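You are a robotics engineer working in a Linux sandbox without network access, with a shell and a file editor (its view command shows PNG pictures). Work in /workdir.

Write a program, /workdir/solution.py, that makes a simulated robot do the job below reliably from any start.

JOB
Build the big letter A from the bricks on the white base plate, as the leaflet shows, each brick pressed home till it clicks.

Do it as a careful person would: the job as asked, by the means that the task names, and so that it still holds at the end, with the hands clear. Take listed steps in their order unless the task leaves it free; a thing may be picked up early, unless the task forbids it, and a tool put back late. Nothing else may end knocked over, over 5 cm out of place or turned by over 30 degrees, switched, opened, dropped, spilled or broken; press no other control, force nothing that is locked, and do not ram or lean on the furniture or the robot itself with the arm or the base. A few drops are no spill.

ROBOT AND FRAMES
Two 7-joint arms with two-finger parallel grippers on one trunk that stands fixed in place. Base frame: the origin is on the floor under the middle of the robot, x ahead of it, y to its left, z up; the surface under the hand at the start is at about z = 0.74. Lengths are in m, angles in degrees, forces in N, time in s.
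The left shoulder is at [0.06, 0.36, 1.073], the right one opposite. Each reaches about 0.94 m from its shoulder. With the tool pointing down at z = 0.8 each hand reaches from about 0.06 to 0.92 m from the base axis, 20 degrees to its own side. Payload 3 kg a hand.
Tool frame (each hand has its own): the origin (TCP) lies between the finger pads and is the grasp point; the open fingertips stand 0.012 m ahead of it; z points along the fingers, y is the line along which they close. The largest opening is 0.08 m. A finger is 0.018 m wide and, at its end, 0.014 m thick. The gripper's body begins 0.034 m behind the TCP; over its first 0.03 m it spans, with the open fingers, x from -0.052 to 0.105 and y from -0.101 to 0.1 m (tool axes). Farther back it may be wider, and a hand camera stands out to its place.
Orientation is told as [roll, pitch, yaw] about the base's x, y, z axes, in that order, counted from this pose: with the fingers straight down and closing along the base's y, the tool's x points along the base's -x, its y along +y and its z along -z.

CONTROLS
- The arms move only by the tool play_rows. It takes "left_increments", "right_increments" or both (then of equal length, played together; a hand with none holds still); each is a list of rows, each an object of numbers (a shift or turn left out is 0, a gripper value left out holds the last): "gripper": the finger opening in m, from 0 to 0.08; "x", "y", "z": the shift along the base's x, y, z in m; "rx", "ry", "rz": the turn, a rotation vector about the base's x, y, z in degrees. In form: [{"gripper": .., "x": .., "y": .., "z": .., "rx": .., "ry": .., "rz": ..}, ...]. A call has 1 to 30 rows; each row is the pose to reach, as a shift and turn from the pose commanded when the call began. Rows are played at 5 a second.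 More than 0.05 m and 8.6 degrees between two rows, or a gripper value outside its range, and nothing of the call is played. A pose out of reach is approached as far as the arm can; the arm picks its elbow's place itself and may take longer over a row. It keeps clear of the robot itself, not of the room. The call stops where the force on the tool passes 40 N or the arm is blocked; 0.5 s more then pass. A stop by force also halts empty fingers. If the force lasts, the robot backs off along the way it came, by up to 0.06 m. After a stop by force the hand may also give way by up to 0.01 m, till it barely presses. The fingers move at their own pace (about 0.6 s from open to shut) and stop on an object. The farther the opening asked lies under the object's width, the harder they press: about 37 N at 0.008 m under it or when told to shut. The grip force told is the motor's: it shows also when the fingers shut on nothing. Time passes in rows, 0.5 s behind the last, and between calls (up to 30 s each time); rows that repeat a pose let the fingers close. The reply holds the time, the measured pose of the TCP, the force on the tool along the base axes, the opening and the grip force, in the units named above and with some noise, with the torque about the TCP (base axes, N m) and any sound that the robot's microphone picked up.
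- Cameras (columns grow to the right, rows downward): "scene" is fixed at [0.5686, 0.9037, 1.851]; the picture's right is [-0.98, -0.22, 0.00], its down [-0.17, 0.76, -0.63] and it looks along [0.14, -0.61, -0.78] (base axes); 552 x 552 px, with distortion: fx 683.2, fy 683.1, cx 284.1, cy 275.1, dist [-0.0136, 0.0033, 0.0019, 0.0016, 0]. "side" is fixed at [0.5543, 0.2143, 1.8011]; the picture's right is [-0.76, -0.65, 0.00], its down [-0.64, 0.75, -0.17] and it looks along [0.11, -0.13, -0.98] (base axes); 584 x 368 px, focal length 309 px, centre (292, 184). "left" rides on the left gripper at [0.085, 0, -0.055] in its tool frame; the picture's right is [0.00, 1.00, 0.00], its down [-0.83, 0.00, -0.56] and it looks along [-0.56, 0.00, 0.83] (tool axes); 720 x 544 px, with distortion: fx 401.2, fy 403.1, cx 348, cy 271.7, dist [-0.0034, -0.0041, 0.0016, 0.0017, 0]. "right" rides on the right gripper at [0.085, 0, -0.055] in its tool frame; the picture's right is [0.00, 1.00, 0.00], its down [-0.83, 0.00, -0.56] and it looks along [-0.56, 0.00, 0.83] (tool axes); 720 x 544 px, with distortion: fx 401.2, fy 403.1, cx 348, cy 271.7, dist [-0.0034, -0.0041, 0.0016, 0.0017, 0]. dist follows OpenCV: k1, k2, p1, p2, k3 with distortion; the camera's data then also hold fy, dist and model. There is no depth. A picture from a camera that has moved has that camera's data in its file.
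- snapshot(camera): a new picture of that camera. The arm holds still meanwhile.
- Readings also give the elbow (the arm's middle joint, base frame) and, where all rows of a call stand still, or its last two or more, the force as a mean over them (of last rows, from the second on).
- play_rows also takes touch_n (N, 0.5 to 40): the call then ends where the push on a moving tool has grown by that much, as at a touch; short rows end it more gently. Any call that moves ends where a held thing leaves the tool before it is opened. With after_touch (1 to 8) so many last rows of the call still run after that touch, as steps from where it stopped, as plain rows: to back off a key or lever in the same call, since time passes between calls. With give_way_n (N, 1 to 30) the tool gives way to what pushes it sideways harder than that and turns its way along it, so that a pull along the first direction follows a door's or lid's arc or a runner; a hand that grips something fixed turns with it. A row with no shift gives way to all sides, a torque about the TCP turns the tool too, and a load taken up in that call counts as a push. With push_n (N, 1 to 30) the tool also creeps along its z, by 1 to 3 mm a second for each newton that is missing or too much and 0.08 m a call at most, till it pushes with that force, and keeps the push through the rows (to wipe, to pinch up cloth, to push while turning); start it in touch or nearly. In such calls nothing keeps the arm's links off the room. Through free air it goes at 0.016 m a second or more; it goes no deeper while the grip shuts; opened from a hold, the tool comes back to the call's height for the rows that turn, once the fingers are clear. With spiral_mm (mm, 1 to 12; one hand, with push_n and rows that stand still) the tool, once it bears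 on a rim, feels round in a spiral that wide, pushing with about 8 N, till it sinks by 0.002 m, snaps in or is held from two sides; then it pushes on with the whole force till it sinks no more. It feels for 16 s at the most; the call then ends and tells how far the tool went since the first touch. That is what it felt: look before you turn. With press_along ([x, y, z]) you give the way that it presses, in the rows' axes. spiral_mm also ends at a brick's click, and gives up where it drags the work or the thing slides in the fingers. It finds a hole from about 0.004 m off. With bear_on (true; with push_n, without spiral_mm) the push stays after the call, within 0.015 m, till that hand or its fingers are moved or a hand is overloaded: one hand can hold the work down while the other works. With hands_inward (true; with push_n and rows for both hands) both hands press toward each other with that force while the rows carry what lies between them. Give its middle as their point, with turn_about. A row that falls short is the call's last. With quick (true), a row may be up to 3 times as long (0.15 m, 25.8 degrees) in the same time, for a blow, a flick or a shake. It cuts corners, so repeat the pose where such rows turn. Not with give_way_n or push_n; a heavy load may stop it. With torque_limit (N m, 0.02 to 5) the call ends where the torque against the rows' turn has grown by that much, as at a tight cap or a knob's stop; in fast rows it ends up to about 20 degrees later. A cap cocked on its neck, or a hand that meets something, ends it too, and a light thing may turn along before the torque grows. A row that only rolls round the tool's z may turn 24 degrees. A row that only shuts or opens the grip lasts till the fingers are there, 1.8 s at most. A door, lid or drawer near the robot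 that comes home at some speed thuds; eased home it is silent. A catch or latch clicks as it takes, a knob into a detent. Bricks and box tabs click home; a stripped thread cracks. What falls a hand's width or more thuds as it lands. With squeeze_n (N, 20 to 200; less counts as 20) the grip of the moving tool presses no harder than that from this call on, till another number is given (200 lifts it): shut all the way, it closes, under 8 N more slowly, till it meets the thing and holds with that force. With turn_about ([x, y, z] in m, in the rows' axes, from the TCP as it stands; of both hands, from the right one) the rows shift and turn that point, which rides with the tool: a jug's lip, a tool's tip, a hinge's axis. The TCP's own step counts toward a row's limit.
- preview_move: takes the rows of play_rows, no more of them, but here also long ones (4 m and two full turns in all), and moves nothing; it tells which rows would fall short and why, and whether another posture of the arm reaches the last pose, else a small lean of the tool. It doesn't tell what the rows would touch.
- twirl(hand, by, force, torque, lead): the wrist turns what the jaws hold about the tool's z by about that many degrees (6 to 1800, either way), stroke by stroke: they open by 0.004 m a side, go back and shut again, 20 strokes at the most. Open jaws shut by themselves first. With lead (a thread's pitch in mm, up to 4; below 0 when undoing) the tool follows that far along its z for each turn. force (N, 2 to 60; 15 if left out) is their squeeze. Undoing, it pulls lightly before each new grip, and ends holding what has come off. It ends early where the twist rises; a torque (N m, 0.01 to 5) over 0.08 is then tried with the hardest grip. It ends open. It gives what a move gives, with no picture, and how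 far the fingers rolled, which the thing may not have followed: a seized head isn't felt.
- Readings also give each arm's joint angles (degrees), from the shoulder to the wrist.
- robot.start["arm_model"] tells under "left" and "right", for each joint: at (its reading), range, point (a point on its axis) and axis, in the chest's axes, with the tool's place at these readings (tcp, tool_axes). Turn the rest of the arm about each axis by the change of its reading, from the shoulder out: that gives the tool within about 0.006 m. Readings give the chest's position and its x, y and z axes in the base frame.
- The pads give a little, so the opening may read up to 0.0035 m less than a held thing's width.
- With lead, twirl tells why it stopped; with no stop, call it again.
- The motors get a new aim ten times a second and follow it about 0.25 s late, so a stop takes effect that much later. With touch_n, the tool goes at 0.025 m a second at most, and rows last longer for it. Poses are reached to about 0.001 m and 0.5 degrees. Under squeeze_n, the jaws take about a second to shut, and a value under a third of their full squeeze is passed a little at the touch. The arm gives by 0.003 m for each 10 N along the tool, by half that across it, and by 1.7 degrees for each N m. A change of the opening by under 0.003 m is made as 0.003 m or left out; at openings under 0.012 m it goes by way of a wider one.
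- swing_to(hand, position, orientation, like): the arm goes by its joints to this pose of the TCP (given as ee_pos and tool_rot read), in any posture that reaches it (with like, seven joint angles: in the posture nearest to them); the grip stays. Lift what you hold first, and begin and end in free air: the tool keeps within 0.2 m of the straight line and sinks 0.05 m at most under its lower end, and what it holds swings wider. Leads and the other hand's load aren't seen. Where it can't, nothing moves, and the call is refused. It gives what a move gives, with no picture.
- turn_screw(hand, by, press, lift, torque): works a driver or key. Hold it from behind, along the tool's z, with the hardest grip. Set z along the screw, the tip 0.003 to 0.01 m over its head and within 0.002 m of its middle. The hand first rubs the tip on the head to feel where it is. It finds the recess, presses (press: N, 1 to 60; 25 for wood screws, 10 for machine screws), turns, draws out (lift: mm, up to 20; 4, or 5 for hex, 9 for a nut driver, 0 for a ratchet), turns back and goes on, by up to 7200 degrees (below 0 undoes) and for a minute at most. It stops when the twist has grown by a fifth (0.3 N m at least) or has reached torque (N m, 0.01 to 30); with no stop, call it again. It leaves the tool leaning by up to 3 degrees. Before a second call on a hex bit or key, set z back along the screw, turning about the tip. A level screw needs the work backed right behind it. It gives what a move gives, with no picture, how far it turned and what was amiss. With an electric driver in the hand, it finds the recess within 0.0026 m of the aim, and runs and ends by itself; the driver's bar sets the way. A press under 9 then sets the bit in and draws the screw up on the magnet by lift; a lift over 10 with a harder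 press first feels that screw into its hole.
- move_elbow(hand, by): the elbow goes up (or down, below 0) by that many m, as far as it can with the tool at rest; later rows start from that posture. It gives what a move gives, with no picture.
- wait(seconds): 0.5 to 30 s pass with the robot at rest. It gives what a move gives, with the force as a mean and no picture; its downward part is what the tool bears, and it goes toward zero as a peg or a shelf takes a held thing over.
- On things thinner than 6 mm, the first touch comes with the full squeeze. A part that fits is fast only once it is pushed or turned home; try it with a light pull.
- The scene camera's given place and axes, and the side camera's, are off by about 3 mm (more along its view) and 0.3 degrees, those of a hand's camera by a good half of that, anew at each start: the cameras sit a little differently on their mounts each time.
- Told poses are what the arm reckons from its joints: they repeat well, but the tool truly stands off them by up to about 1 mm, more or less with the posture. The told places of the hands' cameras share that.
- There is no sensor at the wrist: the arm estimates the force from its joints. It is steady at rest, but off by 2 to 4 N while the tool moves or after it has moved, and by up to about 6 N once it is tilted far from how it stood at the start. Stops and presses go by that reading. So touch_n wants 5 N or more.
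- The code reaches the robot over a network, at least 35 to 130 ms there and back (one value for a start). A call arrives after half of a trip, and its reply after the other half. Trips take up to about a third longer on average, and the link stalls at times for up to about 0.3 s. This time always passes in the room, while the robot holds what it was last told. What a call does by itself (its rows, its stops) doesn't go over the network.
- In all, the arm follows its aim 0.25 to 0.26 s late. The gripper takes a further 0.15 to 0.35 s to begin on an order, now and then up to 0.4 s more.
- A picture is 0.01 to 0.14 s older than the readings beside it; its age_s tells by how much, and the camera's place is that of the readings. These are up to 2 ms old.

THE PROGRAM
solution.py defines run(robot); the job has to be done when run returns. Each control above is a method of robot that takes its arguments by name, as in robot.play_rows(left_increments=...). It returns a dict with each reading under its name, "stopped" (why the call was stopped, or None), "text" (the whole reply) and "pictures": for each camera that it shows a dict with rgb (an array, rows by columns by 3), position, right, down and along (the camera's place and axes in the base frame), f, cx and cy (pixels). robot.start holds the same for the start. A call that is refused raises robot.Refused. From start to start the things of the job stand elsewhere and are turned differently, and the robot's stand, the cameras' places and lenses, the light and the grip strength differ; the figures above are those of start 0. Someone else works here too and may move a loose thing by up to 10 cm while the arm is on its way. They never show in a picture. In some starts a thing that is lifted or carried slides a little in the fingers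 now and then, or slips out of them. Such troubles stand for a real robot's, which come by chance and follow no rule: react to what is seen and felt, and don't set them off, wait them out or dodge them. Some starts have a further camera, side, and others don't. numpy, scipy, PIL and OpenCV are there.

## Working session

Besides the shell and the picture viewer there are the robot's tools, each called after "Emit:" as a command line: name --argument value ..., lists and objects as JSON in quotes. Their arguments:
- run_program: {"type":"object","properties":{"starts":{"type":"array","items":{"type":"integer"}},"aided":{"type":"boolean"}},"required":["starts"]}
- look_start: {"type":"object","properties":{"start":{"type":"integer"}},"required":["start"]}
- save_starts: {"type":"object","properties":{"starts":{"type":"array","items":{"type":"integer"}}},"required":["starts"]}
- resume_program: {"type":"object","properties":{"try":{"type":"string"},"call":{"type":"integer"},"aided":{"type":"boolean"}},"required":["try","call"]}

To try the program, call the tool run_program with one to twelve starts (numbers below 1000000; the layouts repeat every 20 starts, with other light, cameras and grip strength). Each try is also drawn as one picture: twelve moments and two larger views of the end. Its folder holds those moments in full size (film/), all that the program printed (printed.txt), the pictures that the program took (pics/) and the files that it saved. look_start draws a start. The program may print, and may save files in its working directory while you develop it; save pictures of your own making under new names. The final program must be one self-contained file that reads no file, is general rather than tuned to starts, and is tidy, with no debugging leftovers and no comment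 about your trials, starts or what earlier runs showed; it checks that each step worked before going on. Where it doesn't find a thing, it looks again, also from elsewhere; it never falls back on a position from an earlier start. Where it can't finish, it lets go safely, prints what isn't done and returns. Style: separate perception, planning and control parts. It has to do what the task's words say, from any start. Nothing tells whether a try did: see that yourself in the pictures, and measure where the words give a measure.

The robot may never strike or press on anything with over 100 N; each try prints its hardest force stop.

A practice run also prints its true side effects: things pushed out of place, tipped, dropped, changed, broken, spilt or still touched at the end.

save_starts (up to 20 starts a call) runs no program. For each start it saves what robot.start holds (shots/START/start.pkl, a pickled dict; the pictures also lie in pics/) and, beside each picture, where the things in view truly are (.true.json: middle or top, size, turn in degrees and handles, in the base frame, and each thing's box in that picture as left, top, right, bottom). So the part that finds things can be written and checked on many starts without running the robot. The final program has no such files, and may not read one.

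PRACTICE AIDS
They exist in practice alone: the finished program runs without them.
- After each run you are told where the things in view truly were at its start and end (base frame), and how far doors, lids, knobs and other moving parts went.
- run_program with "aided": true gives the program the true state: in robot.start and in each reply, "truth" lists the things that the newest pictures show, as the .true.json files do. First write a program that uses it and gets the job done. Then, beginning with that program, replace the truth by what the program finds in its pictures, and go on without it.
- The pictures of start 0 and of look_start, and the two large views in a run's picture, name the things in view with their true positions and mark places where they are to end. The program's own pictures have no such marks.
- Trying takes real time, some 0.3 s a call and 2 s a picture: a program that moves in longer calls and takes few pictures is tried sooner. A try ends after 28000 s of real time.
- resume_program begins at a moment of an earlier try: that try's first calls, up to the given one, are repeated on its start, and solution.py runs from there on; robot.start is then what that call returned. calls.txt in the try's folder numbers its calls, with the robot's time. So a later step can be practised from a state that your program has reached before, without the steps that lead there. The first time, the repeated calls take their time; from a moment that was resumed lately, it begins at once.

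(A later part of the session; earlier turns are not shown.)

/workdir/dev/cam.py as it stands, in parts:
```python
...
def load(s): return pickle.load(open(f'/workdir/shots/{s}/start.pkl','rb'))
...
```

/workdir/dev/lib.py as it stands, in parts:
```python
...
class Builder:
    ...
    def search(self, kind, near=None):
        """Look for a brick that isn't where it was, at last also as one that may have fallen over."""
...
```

Emit:
run_program --starts '[94,80,90,97]'

```text
start 94: the program ran to its end; ended at 843 s after 717 calls; force stops 0; side effects: none; picture: runs/035_start94/film.png
truly, at the start (base frame, m): white base plate middle [0.768, 0.067, 0.745], turned 142.0 degrees; blue two-by-three brick middle [0.723, -0.284, 0.757], turned -33.0 degrees; blue two-by-three brick middle [0.596, -0.228, 0.757], turned -65.0 degrees; orange two-by-three brick middle [0.727, -0.358, 0.757], turned -70.0 degrees; orange two-by-three brick middle [0.591, 0.416, 0.757], turned -87.0 degrees; red two-by-three brick middle [0.622, -0.306, 0.757], turned -73.0 degrees; red two-by-three brick middle [0.676, -0.202, 0.757], turned -65.0 degrees; green two-by-three brick middle [0.693, 0.262, 0.757], turned -78.0 degrees; green two-by-three brick middle [0.6, 0.334, 0.757], turned -79.0 degrees; yellow two-by-ten brick middle [0.763, 0.385, 0.757], turned -84.0 degrees; blue two-by-three brick middle [0.665, 0.348, 0.757], turned 53.0 degrees; blue two-by-three brick middle [0.674, 0.425, 0.757], turned -81.0 degrees; orange two-by-three brick middle [0.807, -0.332, 0.757], turned -78.0 degrees; orange two-by-three brick middle [0.647, -0.384, 0.757], turned -71.0 degrees; pink two-by-six brick middle [0.766, -0.208, 0.757], turned -75.0 degrees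; pink two-by-two sloped brick middle [0.609, 0.253, 0.757], turned -78.0 degrees
truly, at the end (base frame, m): white base plate middle [0.776, 0.062, 0.745], turned 141.0 degrees; blue two-by-three brick middle [0.744, 0.087, 0.854], turned -39.0 degrees; blue two-by-three brick middle [0.807, 0.037, 0.854], turned -39.0 degrees; orange two-by-three brick middle [0.745, 0.087, 0.873], turned -39.0 degrees; orange two-by-three brick middle [0.832, 0.017, 0.777], turned -39.0 degrees; red two-by-three brick middle [0.819, 0.027, 0.796], turned -39.0 degrees; red two-by-three brick middle [0.732, 0.097, 0.796], turned -39.0 degrees; green two-by-three brick middle [0.732, 0.097, 0.816], turned -39.0 degrees; green two-by-three brick middle [0.819, 0.027, 0.816], turned -39.0 degrees; yellow two-by-ten brick middle [0.776, 0.062, 0.835], turned -39.0 degrees; blue two-by-three brick middle [0.832, 0.017, 0.758], turned 141.0 degrees; blue two-by-three brick middle [0.719, 0.107, 0.758], turned -39.0 degrees; orange two-by-three brick middle [0.807, 0.037, 0.873], turned -39.0 degrees; orange two-by-three brick middle [0.719, 0.107, 0.777], turned -39.0 degrees; pink two-by-six brick middle [0.776, 0.062, 0.893], turned -39.0 degrees; pink two-by-two sloped brick middle [0.763, 0.072, 0.912], turned 142.0 degrees
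Setback: no way was found to take a yellow 2x10 brick.
The letter A is built.

start 80: the program ran to its end; ended at 801 s after 728 calls; force stops 1, the hardest at 73 N; side effects: none; picture: runs/035_start80/film.png
truly, at the start (base frame, m): white base plate middle [0.741, 0.082, 0.745], turned 36.0 degrees; blue two-by-three brick middle [0.707, -0.214, 0.757], turned -108.0 degrees; blue two-by-three brick middle [0.641, -0.117, 0.757], turned -95.0 degrees; orange two-by-three brick middle [0.709, -0.315, 0.757], turned -117.0 degrees; orange two-by-three brick middle [0.582, 0.445, 0.757], turned -90.0 degrees; red two-by-three brick middle [0.625, -0.197, 0.757], turned -103.0 degrees; red two-by-three brick middle [0.724, -0.134, 0.757], turned -95.0 degrees; green two-by-three brick middle [0.676, 0.287, 0.757], turned -81.0 degrees; green two-by-three brick middle [0.587, 0.363, 0.757], turned -82.0 degrees; yellow two-by-ten brick middle [0.753, 0.406, 0.757], turned -87.0 degrees; blue two-by-three brick middle [0.671, 0.369, 0.757], turned -87.0 degrees; blue two-by-three brick middle [0.666, 0.45, 0.757], turned -84.0 degrees; orange two-by-three brick middle [0.773, -0.312, 0.757], turned -108.0 degrees; orange two-by-three brick middle [0.608, -0.278, 0.757], turned -101.0 degrees; pink two-by-six brick middle [0.799, -0.184, 0.757], turned -105.0 degrees; pink two-by-two sloped brick middle [0.593, 0.281, 0.757], turned -81.0 degrees
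truly, at the end (base frame, m): white base plate middle [0.752, 0.09, 0.745], turned 35.0 degrees; blue two-by-three brick middle [0.785, 0.112, 0.854], turned -146.0 degrees; blue two-by-three brick middle [0.812, 0.131, 0.758], turned 35.0 degrees; orange two-by-three brick middle [0.812, 0.131, 0.777], turned -145.0 degrees; orange two-by-three brick middle [0.693, 0.049, 0.777], turned -146.0 degrees; red two-by-three brick middle [0.706, 0.058, 0.796], turned -146.0 degrees; red two-by-three brick middle [0.798, 0.122, 0.796], turned 34.0 degrees; green two-by-three brick middle [0.798, 0.121, 0.816], turned 35.0 degrees; green two-by-three brick middle [0.706, 0.058, 0.816], turned -146.0 degrees; yellow two-by-ten brick middle [0.752, 0.09, 0.835], turned -146.0 degrees; blue two-by-three brick middle [0.693, 0.049, 0.758], turned -145.0 degrees; blue two-by-three brick middle [0.719, 0.067, 0.854], turned -146.0 degrees; orange two-by-three brick middle [0.719, 0.067, 0.873], turned -146.0 degrees; orange two-by-three brick middle [0.785, 0.112, 0.873], turned -146.0 degrees; pink two-by-six brick middle [0.752, 0.09, 0.893], turned -146.0 degrees; pink two-by-two sloped brick middle [0.739, 0.081, 0.912], turned -146.0 degrees
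The letter A is built.

start 90: the program ran to its end; ended at 723 s after 698 calls; force stops 1, the hardest at 56 N; side effects: none; picture: runs/035_start90/film.png
truly, at the start (base frame, m): white base plate middle [0.536, 0.05, 0.745], turned 156.0 degrees; blue two-by-three brick middle [0.553, -0.242, 0.757], turned 1.0 degrees; blue two-by-three brick middle [0.46, -0.179, 0.757], turned -86.0 degrees; orange two-by-three brick middle [0.524, -0.357, 0.757], turned -23.0 degrees; orange two-by-three brick middle [0.461, 0.429, 0.757], turned -98.0 degrees; red two-by-three brick middle [0.455, -0.261, 0.757], turned -94.0 degrees; red two-by-three brick middle [0.544, -0.184, 0.757], turned -87.0 degrees; green two-by-three brick middle [0.532, 0.259, 0.757], turned -89.0 degrees; green two-by-three brick middle [0.454, 0.348, 0.757], turned -90.0 degrees; yellow two-by-ten brick middle [0.625, 0.366, 0.757], turned -95.0 degrees; blue two-by-three brick middle [0.565, 0.338, 0.757], turned -136.0 degrees; blue two-by-three brick middle [0.545, 0.422, 0.757], turned -92.0 degrees; orange two-by-three brick middle [0.618, -0.352, 0.757], turned -99.0 degrees; orange two-by-three brick middle [0.45, -0.343, 0.757], turned -92.0 degrees; pink two-by-six brick middle [0.626, -0.222, 0.757], turned -96.0 degrees; pink two-by-two sloped brick middle [0.448, 0.266, 0.757], turned -89.0 degrees
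truly, at the end (base frame, m): white base plate middle [0.541, 0.052, 0.745], turned 157.0 degrees; blue two-by-three brick middle [0.578, 0.036, 0.854], turned 157.0 degrees; blue two-by-three brick middle [0.505, 0.068, 0.854], turned -23.0 degrees; orange two-by-three brick middle [0.505, 0.068, 0.873], turned -23.0 degrees; orange two-by-three brick middle [0.608, 0.024, 0.777], turned -23.0 degrees; red two-by-three brick middle [0.49, 0.074, 0.796], turned -23.0 degrees; red two-by-three brick middle [0.593, 0.03, 0.796], turned -23.0 degrees; green two-by-three brick middle [0.49, 0.074, 0.816], turned -23.0 degrees; green two-by-three brick middle [0.593, 0.03, 0.816], turned -23.0 degrees; yellow two-by-ten brick middle [0.541, 0.052, 0.835], turned -23.0 degrees; blue two-by-three brick middle [0.608, 0.024, 0.758], turned 157.0 degrees; blue two-by-three brick middle [0.475, 0.081, 0.758], turned -23.0 degrees; orange two-by-three brick middle [0.578, 0.036, 0.873], turned -23.0 degrees; orange two-by-three brick middle [0.475, 0.081, 0.777], turned -23.0 degrees; pink two-by-six brick middle [0.541, 0.052, 0.893], turned -23.0 degrees; pink two-by-two sloped brick middle [0.556, 0.046, 0.912], turned -23.0 degrees
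The letter A is built.

start 97: the program ran to its end; ended at 871 s after 771 calls; force stops 0; side effects: none; picture: runs/035_start97/film.png
truly, at the start (base frame, m): white base plate middle [0.591, -0.166, 0.745], turned -157.0 degrees; blue two-by-three brick middle [0.558, -0.427, 0.757], turned -103.0 degrees; blue two-by-three brick middle [0.483, -0.337, 0.757], turned -89.0 degrees; orange two-by-three brick middle [0.549, -0.509, 0.757], turned -94.0 degrees; orange two-by-three brick middle [0.503, 0.244, 0.757], turned -100.0 degrees; red two-by-three brick middle [0.474, -0.418, 0.757], turned -97.0 degrees; red two-by-three brick middle [0.567, -0.346, 0.757], turned -90.0 degrees; green two-by-three brick middle [0.57, 0.072, 0.757], turned -90.0 degrees; green two-by-three brick middle [0.495, 0.163, 0.757], turned -91.0 degrees; yellow two-by-ten brick middle [0.665, 0.177, 0.757], turned -96.0 degrees; blue two-by-three brick middle [0.554, 0.164, 0.757], turned 92.0 degrees; blue two-by-three brick middle [0.586, 0.236, 0.757], turned -93.0 degrees; orange two-by-three brick middle [0.632, -0.518, 0.757], turned -102.0 degrees; orange two-by-three brick middle [0.465, -0.5, 0.757], turned -96.0 degrees; pink two-by-six brick middle [0.647, -0.389, 0.757], turned -99.0 degrees; pink two-by-two sloped brick middle [0.486, 0.081, 0.757], turned -91.0 degrees
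truly, at the end (base frame, m): white base plate middle [0.601, -0.169, 0.745], turned -158.0 degrees; blue two-by-three brick middle [0.534, -0.195, 0.758], turned -158.0 degrees; blue two-by-three brick middle [0.668, -0.142, 0.758], turned -158.0 degrees; orange two-by-three brick middle [0.564, -0.183, 0.873], turned -158.0 degrees; orange two-by-three brick middle [0.638, -0.153, 0.873], turned -158.0 degrees; red two-by-three brick middle [0.653, -0.148, 0.796], turned -158.0 degrees; red two-by-three brick middle [0.549, -0.189, 0.797], turned -158.0 degrees; green two-by-three brick middle [0.549, -0.189, 0.816], turned -158.0 degrees; green two-by-three brick middle [0.653, -0.148, 0.816], turned -158.0 degrees; yellow two-by-ten brick middle [0.601, -0.168, 0.835], turned -158.0 degrees; blue two-by-three brick middle [0.564, -0.183, 0.854], turned 22.0 degrees; blue two-by-three brick middle [0.638, -0.154, 0.854], turned -158.0 degrees; orange two-by-three brick middle [0.534, -0.195, 0.777], turned -158.0 degrees; orange two-by-three brick middle [0.668, -0.142, 0.777], turned -158.0 degrees; pink two-by-six brick middle [0.601, -0.168, 0.893], turned -158.0 degrees; pink two-by-two sloped brick middle [0.616, -0.162, 0.912], turned 22.0 degrees
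The letter A is built.
```

```bash
cd /workdir/dev; export OMP_NUM_THREADS=1 OPENBLAS_NUM_THREADS=1; python t37.py '035*'; cd ../runs; for r in 034_start94 034_start80 035_start80 035_start90; do echo == $r; grep -n -B7 -A5 "STOP" $r/notes.txt | cut -c1-200; done
```

```text
113 missed 49
[  0.15   2.76  18.05 821.  ] 035 90 168 2x3 MISSED/FREE 4.0
[  0.17   3.1   18.13 723.  ] 035 80 41 2x3 MISSED/FREE 4.0
[  0.5    6.83  13.71 803.  ] 035 90 672 sloped 2x2 MISSED/FREE 4.8
[  0.53   7.8   14.65 746.  ] 035 90 39 2x3 MISSED/FREE 4.2
[  0.54   9.4   17.46 818.  ] 035 90 181 2x3 MISSED/FREE 4.3
[  0.54  10.28  19.1  590.  ] 035 90 470 2x3 MISSED/FREE 4.1
[  0.64  13.06  20.47 240.  ] 035 80 585 2x3 MISSED/FREE 3.7
[  0.79  12.44  15.84 366.  ] 035 94 606 2x6 MISSED/FREE 3.9
--
[  1.83   5.32   2.9  143.  ] 035 80 498 2x3 CAUGHT 0.2
[  2.28   5.5    2.41 137.  ] 035 80 596 2x3 CAUGHT 0.2
[  3.15   7.58   2.41 291.  ] 035 94 457 2x3 CAUGHT 0.2
[  3.55  10.55   2.97 361.  ] 035 97 400 2x10 CAUGHT 4.6
[  4.26   6.47   1.52 312.  ] 035 94 129 2x3 CAUGHT 0.4
[  4.68   7.07   1.51 425.  ] 035 94 83 2x3 CAUGHT -0.0
[ 29.82   9.61   0.32 730.  ] 035 80 53 2x3 CAUGHT 0.2
-- long
[  0.26   6.21  23.71 156.  ] 035 90 364 2x10 MISSED/FREE 4.6
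[  0.27   3.81  14.2  253.  ] 035 97 377 2x10 MISSED/FREE 4.8
[  0.27   3.82  13.99 249.  ] 035 97 388 2x10 MISSED/FREE 4.5
[  0.32   4.86  15.15 157.  ] 035 90 353 2x10 MISSED/FREE 3.9
[  0.35   4.25  12.19 186.  ] 035 80 372 2x10 MISSED/FREE 4.7
[  0.39   5.07  12.95 191.  ] 035 80 361 2x10 MISSED/FREE 3.9
[  3.55  10.55   2.97 361.  ] 035 97 400 2x10 CAUGHT 4.6
[  5.63   7.99   1.42 185.  ] 035 94 394 2x10 CAUGHT 3.4
[ 13.45  14.07   1.05 220.  ] 035 90 376 2x10 CAUGHT 3.8
[ 18.     8.33   0.46 318.  ] 035 80 384 2x10 CAUGHT 3.5
== 034_start94
135-[279]     CAUGHT
136-[282]     follow 0.95 731 [-0.1 -1.8  0.1]
137-[290] green 2x3 brick: left BUILD cost 0.2 open 0.056 hold [ 0.  0. 18.] from [0.693 0.262 0.762] tilt 0 to [0.725 0.098 0.822] tilt 0
138-[296]     follow 0.92 752 [ 0.3 -0.2  0.1]
139-    set_on   [ 0.3 -0.3  0.9] [ 3.5  0.5 16.8] 
140-    set_on   [ 0.6 -0.4  0.6] [-1.3  1.2 27.5] 
141-[302]     heard click in ['play', 'press', 'set_on']
142:[302]     STOP ['play', 'press', 'set_on'] stopped in row 2 (left hand): the force on the tool passed its limit at 56 N (the readings are from 
143-    set_on   [-0.1  0.5 -3.4] [1.4 1.  2.5] stop
144-    set_on   [-0.1  0.1 -3.4] [1.8 0.7 1.6] 
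145-[303]     set_on (np.float64(1.2), np.float64(-0.9)) height -0.1 squeeze 36.5
146-[306]     share 1.00
147-[308]     CAUGHT
== 034_start80
124-[276]     follow 0.91 810 [ 1.   0.6 -0.1]
125-[286] green 2x3 brick: left BUILD cost 0.2 open 0.056 hold [ 0.  0. 18.] from [0.588 0.362 0.763] tilt 0 to [0.698 0.049 0.821] tilt 0
126-[292]     follow 0.99 777 [ 0.9 -1.1  1.8]
127-    set_on   [-0.2  0.1  0.9] [-3.1  1.3 18.8] 
128-    set_on   [-0.1 -0.   0.8] [-3.9  1.2 26.5] 
129-    set_on   [-0.2 -0.1  0.8] [-1.3  0.7 29.3] 
130-    set_on   [-0.1 -0.1  0.8] [-5.7  2.7 34.2] 
131:[300]     STOP ['play', 'press', 'set_on'] stopped in row 1 (left hand): the force on the tool passed its limit at 40 N (the readings are from 
132-    set_on   [ 0.  -0.1  0.9] [-2.2  1.7  4.6] stop
133-[300]     set_on (np.float64(-1.4), np.float64(0.6)) height 4.2 squeeze 38.6
134-[303]     share -0.00
135-[303]     MISSED/FREE
136-[305]     follow 0.99 768 [ 0.2 -0.2 -0.3]
== 035_start80
47-[99]     CAUGHT
48-[102]     follow 0.94 890 [-0.   1.6 -0.3]
49-[110] orange 2x3 brick: left BUILD cost 0.2 open 0.056 hold [ 0.  0. 18.] from [0.583 0.444 0.762] tilt 0 to [0.683 0.04  0.784] tilt 0
50-[116]     follow 0.99 793 [ 0.1  0.4 -0.1]
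51-    set_on   [0.4 0.2 1. ] [-1.3  1.3 19.8] 
52-    set_on   [ 0.6 -0.   0.9] [ 0.  -0.7 23.3] 
53-[122]     heard click in ['play', 'press', 'set_on']
54:[122]     STOP ['play', 'press', 'set_on'] stopped in row 4 (left hand): the force on the tool passed its limit at 73 N (the readings are from 
55-    set_on   [ 0.1 -0.9 -3. ] [-0.5 -0.4  2.9] stop
56-    set_on   [ 0.2 -0.7 -2.9] [-0.2 -1.1  0. ] 
57-[123]     set_on (np.float64(0.2), np.float64(-0.8)) height 0.4 squeeze 38.8
58-[129]     CAUGHT
59-[132]     follow 0.99 894 [ 0.5 -0.2  0.2]
== 035_start90
214-[529]     CAUGHT
215-[532]     follow 0.96 1211 [ 0.6 -0.7 -1. ]
216-[540] orange 2x3 brick: right BUILD cost 1.7 open 0.072 hold [ 0.  0. 18.] from [ 0.523 -0.356  0.763] tilt 0 to [0.505 0.068 0.879] tilt 0
217-[545]     follow 0.89 1727 [0.6 0.1 0.1]
218-    set_on   [-0.1 -0.1  1.1] [-1.9 -2.  19.7] 
219-    set_on   [-0.1 -0.1  1.1] [-2.5 -3.4 23.8] 
220-[551]     heard click in ['play', 'press', 'set_on']
221:[551]     STOP ['play', 'press', 'set_on'] stopped in row 4 (right hand): the force on the tool passed its limit at 56 N (the readings are from
222-    set_on   [ 1.  -0.8 -3.2] [ 0.8 -0.8 -0.4] stop
223-    set_on   [ 0.8 -0.6 -3.2] [ 0.  -0.4 -1.8] 
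224-[552]     set_on (np.float64(-0.3), np.float64(1.5)) height 0.1 squeeze 37.6
225-[558]     CAUGHT
226-[561]     follow 0.9 1786 [-0.2 -0.5  0.3]
```

```bash
cd /workdir/dev; cat > t38.py <<'EOF'
import glob,re,sys,collections
import numpy as np
rows=[];stops=[]
for f in sorted(x for p in sys.argv[1:] for x in glob.glob(f'/workdir/runs/{p}/notes.txt')):
    run=f.split('/')[-2]; seq=[];name=None;click=None;stop=None
    for l in open(f):
        m=re.match(r'\[\d+\] (\w+ (?:sloped )?\dx\d+) brick: \w+ BUILD',l)
        if m: name=m[1].split(' ',1)[1]
        m=re.match(r'\s+(set_on|press_on)\s+\[(.*?)\] \[(.*?)\]',l)
        if m: seq.append((float(m[2].split()[2]),float(m[3].split()[2]))); continue
        if 'heard click' in l and "'press'" in l: click=len(seq)
        if 'STOP' in l:
            m=re.search(r'at (\d+) N',l); stop=m and int(m[1])
            if "'press'" not in l: print('other stop',run,l[:150]); stop=None
        m=re.search(r'(set_on .*|top) height (\S+)',l)
        if m:
            rows.append((run,name,'top' if m[1]=='top' else 'set',seq,click,stop,float(m[2]))); seq=[];click=None;stop=None
print(len(rows))
for r in rows:
    if r[5] and r[5]>42: print(r)
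print(collections.Counter(r[5] for r in rows))
import pickle; pickle.dump(rows,open('press.pkl','wb'))
EOF
python t38.py '02[3-9]*' '03*'
```

```text
other stop 025_start53 [397]     STOP stopped in row 2 (right hand): the force on the tool passed its limit at 40 N (the readings are from after the

other stop 026_start41 [28]     STOP the held thing left the tool

other stop 026_start41 [119]     STOP the held thing left the tool

other stop 026_start41 [211]     STOP the held thing left the tool

other stop 026_start41 [279]     STOP the held thing left the tool

other stop 026_start42 [163]     STOP the held thing left the tool

other stop 026_start42 [227]     STOP the held thing left the tool

other stop 026_start45 [38]     STOP the held thing left the tool

other stop 026_start45 [127]     STOP the held thing left the tool

other stop 026_start45 [227]     STOP the held thing left the tool

other stop 026_start45 [350]     STOP the held thing left the tool

other stop 026_start45 [456]     STOP the held thing left the tool

other stop 026_start45 [581]     STOP the held thing left the tool

other stop 026_start45 [586]     STOP stopped in row 25 (right hand): the force on the tool passed its limit at 113 N (the readings are from after t

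other stop 026_start47 [28]     STOP the held thing left the tool

other stop 026_start47 [114]     STOP the held thing left the tool

other stop 026_start47 [203]     STOP the held thing left the tool

other stop 027_start61 [55]     STOP the held thing left the tool

other stop 027_start61 [221]     STOP the held thing left the tool

other stop 027_start61 [264]     STOP the held thing left the tool

other stop 027_start61 [397]     STOP the held thing left the tool

other stop 027_start61 [472]     STOP the held thing left the tool

other stop 027_start61 [486]     STOP stopped in row 1 (right hand): the force on the tool passed its limit at 40 N (the readings are from after the

other stop 027_start61 [650]     STOP the held thing left the tool

other stop 027_start62 [48]     STOP the held thing left the tool

other stop 027_start62 [146]     STOP the held thing left the tool

other stop 027_start62 [274]     STOP the held thing left the tool

other stop 027_start62 [327]     STOP the held thing left the tool

other stop 027_start62 [513]     STOP the held thing left the tool

other stop 027_start62 [587]     STOP the held thing left the tool

other stop 027_start62 [682]     STOP the held thing left the tool

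other stop 027_start62 [697]     STOP stopped in row 8 (left hand): the held thing left the tool; the commanded pose is now the measured one

other stop 027_start65 [137]     STOP the held thing left the tool

other stop 027_start65 [162]     STOP stopped in row 2 (right hand): the force on the tool passed its limit at 40 N (the readings are from after the

other stop 027_start65 [258]     STOP the held thing left the tool

other stop 027_start65 [316]     STOP stopped in row 8 (right hand): the force on the tool passed its limit at 40 N (the readings are from after the

other stop 027_start65 [386]     STOP the held thing left the tool

other stop 027_start65 [457]     STOP the held thing left the tool

other stop 027_start67 [53]     STOP the held thing left the tool

other stop 027_start67 [144]     STOP the held thing left the tool

other stop 028_start64 [88]     STOP ['play', 'move', 'travel'] the held thing left the tool

other stop 028_start64 [270]     STOP ['play', 'move', 'travel'] the held thing left the tool

other stop 028_start64 [439]     STOP ['play', 'move', 'travel'] the held thing left the tool

other stop 028_start66 [112]     STOP ['play', 'move', 'travel'] the held thing left the tool

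other stop 028_start66 [288]     STOP ['play', 'move', 'travel'] the held thing left the tool

other stop 028_start66 [444]     STOP ['play', 'move', 'set_on'] the held thing left the tool

other stop 028_start66 [535]     STOP ['play', 'move', 'travel'] the held thing left the tool

other stop 028_start66 [633]     STOP ['play', 'move', 'travel'] stopped in row 12 (left hand): the force on the tool passed its limit at 40 N (the readings are from

other stop 028_start69 [81]     STOP ['play', 'move', 'travel'] the held thing left the tool

other stop 028_start69 [291]     STOP ['play', 'move', 'set_on'] the held thing left the tool

other stop 028_start69 [443]     STOP ['play', 'move', 'travel'] the held thing left the tool

other stop 028_start69 [568]     STOP ['play', 'move', 'set_on'] the held thing left the tool

other stop 028_start69 [769]     STOP ['play', 'move', 'travel'] stopped in row 15 (left hand): the force on the tool passed its limit at 56 N (the readings are from

other stop 028_start71 [267]     STOP ['play', 'move', 'travel'] the held thing left the tool

other stop 028_start71 [504]     STOP ['play', 'move', 'travel'] the held thing left the tool

other stop 028_start71 [631]     STOP ['play', 'move', 'travel'] the held thing left the tool

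671
('034_start94', '2x3', 'set', [(0.9, 16.8), (0.6, 27.5), (-3.4, 2.5), (-3.4, 1.6)], 2, 56, -0.1)
('035_start80', '2x3', 'set', [(1.0, 19.8), (0.9, 23.3), (-3.0, 2.9), (-2.9, 0.0)], 2, 73, 0.4)
('035_start90', '2x3', 'set', [(1.1, 19.7), (1.1, 23.8), (-3.2, -0.4), (-3.2, -1.8)], 2, 56, 0.1)
Counter({None: 663, 40: 5, 56: 2, 73: 1})
```

```bash
cd /workdir/dev; sed -n '/^\[581\]/,/^\[590\]/p' ../runs/026_start45/notes.txt | cut -c1-220; python - <<'EOF'
import pickle,collections,numpy as np
rows=[r for r in pickle.load(open('press.pkl','rb')) if r[2]=='set' and r[3]]
for name in ('2x3','sloped 2x2','2x6','2x10'):
    for stress in (0,1):
        R=[r for r in rows if r[1]==name and (r[0][:3] in('034','035'))==stress]
        first=[r for r in R if r[4]==0]
        later=[r for r in R if r[4]]
        none=[r for r in R if r[4] is None]
        print(name,'stress' if stress else 'normal',len(R),'click at first',len(first),'later',len(later),'none',len(none))
        print('  later: z1',sorted((r[3][0][0]) for r in later))
        print('         steps',collections.Counter(r[4] for r in later))
        print('  none : z1',sorted((r[3][0][0]) for r in none))
EOF
```

```text
[581]     STOP the held thing left the tool
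[581] SETBACK the pink 2x6 brick slipped out of the fingers
[581]     lost at [ 0.494 -0.071  0.961]
[583]     view right [ 0.43 -0.07  1.04] missing ['pink2x6']
[584]     find_build 0.96 [-0.2 -0.9 -0. ]
[584]     found [(array([ 0.575, -0.187,  0.758]), array([ 0.18,  0.44, -0.88]))]
[586]     STOP stopped in row 25 (right hand): the force on the tool passed its limit at 113 N (the readings are from after t
[586] SETBACK the right arm was held up: stopped in row 25 (right hand): the force on the tool passed its limit at 113 N (the readings are from after the stop); the commanded pose is now the measured one
[589]     short 1.5 0.0 
[590]     short 1.6 0.4 
2x3 normal 218 click at first 14 later 180 none 24
  later: z1 [-3.1, -2.9, -2.9, -2.8, -2.7, -2.7, -2.6, -2.6, -2.6, -2.6, -2.6, -2.5, -2.5, -2.5, -2.5, -2.4, -2.4, -2.4, -2.3, -2.3, -2.3, -2.3, -2.3, -2.2, -2.2, -2.2, -2.2, -2.1, -2.1, -2.0, -2.0, -1.9, -1.9, -1.9, -1.9, -1.4, -1.4, -1.4, -1.3, -1.3, -1.2, -1.1, -1.1, -1.0, -1.0, -1.0, -1.0, -0.9, -0.9, -0.9, -0.8, -0.8, -0.8, -0.8, -0.8, -0.7, -0.7, -0.7, -0.7, -0.7, -0.7, -0.7, -0.7, -0.6, -0.6, -0.6, -0.6, -0.6, -0.6, -0.6, -0.6, -0.6, -0.6, -0.6, -0.6, -0.6, -0.5, -0.5, -0.5, -0.5, -0.5, -0.5, -0.5, -0.5, -0.5, -0.5, -0.5, -0.5, -0.5, -0.5, -0.5, -0.5, -0.5, -0.5, -0.5, -0.5, -0.5, -0.5, -0.5, -0.5, -0.5, -0.5, -0.5, -0.4, -0.4, -0.4, -0.4, -0.4, -0.4, -0.4, -0.4, -0.4, -0.4, -0.4, -0.4, -0.4, -0.4, -0.4, -0.4, -0.4, -0.4, -0.4, -0.4, -0.4, -0.4, -0.4, -0.4, -0.4, -0.4, -0.3, -0.3, -0.3, -0.3, -0.3, -0.3, -0.3, -0.3, -0.3, -0.3, -0.3, -0.3, -0.3, -0.3, -0.3, -0.3, -0.3, -0.3, -0.2, -0.2, -0.2, -0.2, -0.2, -0.2, -0.2, -0.2, -0.2, -0.2, -0.2, -0.2, -0.2, -0.2, -0.2, -0.1, -0.1, -0.1, -0.1, -0.1, -0.1, -0.1, 0.0, -0.0, 0.0, 0.1, 0.1, 0.1, 0.1, 0.1, 0.2, 0.9, 1.3]
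         steps Counter({1: 173, 2: 5, 3: 2})
  none : z1 [-2.4, -0.8, -0.8, -0.4, -0.3, -0.3, -0.3, -0.3, -0.2, 0.1, 0.5, 0.7, 0.7, 0.8, 0.8, 0.9, 0.9, 0.9, 1.1, 1.1, 1.2, 1.2, 1.2, 1.5]
2x3 stress 158 click at first 8 later 85 none 65
  later: z1 [-2.7, -2.6, -2.6, -2.4, -2.2, -2.2, -2.2, -2.1, -2.1, -2.1, -2.1, -2.0, -1.8, -1.8, -1.8, -1.7, -1.6, -1.3, -1.0, -1.0, -1.0, -0.9, -0.8, -0.7, -0.7, -0.7, -0.7, -0.7, -0.6, -0.6, -0.6, -0.6, -0.6, -0.6, -0.6, -0.6, -0.6, -0.6, -0.6, -0.5, -0.5, -0.5, -0.5, -0.5, -0.5, -0.5, -0.4, -0.4, -0.4, -0.4, -0.4, -0.4, -0.4, -0.4, -0.3, -0.3, -0.3, -0.3, -0.3, -0.3, -0.3, -0.3, -0.3, -0.3, -0.3, -0.3, -0.2, -0.2, -0.2, -0.2, -0.2, -0.2, -0.2, -0.1, -0.1, -0.1, -0.1, -0.1, -0.0, 0.1, 0.9, 1.0, 1.1, 1.4, 1.5]
         steps Counter({1: 79, 2: 6})
  none : z1 [-0.7, 0.4, 0.5, 0.5, 0.6, 0.6, 0.7, 0.7, 0.7, 0.7, 0.7, 0.7, 0.7, 0.8, 0.8, 0.8, 0.9, 0.9, 0.9, 0.9, 0.9, 0.9, 0.9, 0.9, 0.9, 0.9, 0.9, 0.9, 0.9, 0.9, 1.0, 1.0, 1.0, 1.0, 1.0, 1.0, 1.0, 1.1, 1.1, 1.1, 1.1, 1.1, 1.2, 1.2, 1.2, 1.2, 1.2, 1.2, 1.2, 1.2, 1.3, 1.3, 1.3, 1.3, 1.3, 1.3, 1.3, 1.3, 1.3, 1.4, 1.4, 1.4, 1.5, 1.6, 2.1]
sloped 2x2 normal 34 click at first 4 later 29 none 1
  later: z1 [-2.7, -2.6, -2.2, -2.2, -2.1, -2.0, -2.0, -2.0, -1.9, -1.8, -1.8, -1.8, -1.7, -1.6, -1.6, -1.6, -1.5, -1.5, -1.5, -1.4, -1.4, -1.4, -1.3, -1.2, -1.1, -0.7, -0.6, -0.1, -0.1]
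         steps Counter({1: 23, 2: 5, 3: 1})
  none : z1 [1.3]
sloped 2x2 stress 24 click at first 0 later 15 none 9
  later: z1 [-2.2, -2.2, -1.9, -1.3, -1.3, -0.9, -0.8, -0.7, -0.4, -0.4, -0.3, -0.1, -0.1, -0.1, 0.2]
         steps Counter({1: 13, 2: 2})
  none : z1 [-2.0, 0.7, 1.0, 1.1, 1.1, 1.4, 1.4, 1.8, 2.0]
2x6 normal 17 click at first 0 later 8 none 9
  later: z1 [-2.2, -1.3, -0.7, -0.6, -0.4, -0.1, -0.1, -0.0]
         steps Counter({1: 8})
  none : z1 [-0.5, -0.3, -0.2, -0.1, 0.2, 0.2, 0.3, 0.3, 1.2]
2x6 stress 14 click at first 0 later 6 none 8
  later: z1 [-3.0, -2.4, -0.5, -0.4, -0.1, -0.1]
         steps Counter({1: 6})
  none : z1 [-1.5, -0.1, 0.8, 0.9, 1.2, 1.3, 1.3, 1.4]
2x10 normal 26 click at first 0 later 1 none 25
  later: z1 [0.2]
         steps Counter({1: 1})
  none : z1 [-0.7, -0.3, -0.1, -0.1, -0.1, 0.0, 0.0, -0.0, -0.0, 0.1, 0.2, 0.2, 0.4, 0.6, 0.7, 0.7, 0.8, 0.9, 1.1, 1.1, 1.3, 1.4, 1.6, 1.8, 2.3]
2x10 stress 18 click at first 0 later 0 none 18
  later: z1 []
         steps Counter()
  none : z1 [-0.5, -0.3, 0.2, 0.3, 0.6, 0.7, 0.8, 0.8, 0.9, 0.9, 1.0, 1.2, 1.3, 1.3, 1.6, 1.7, 1.9, 2.1]
```

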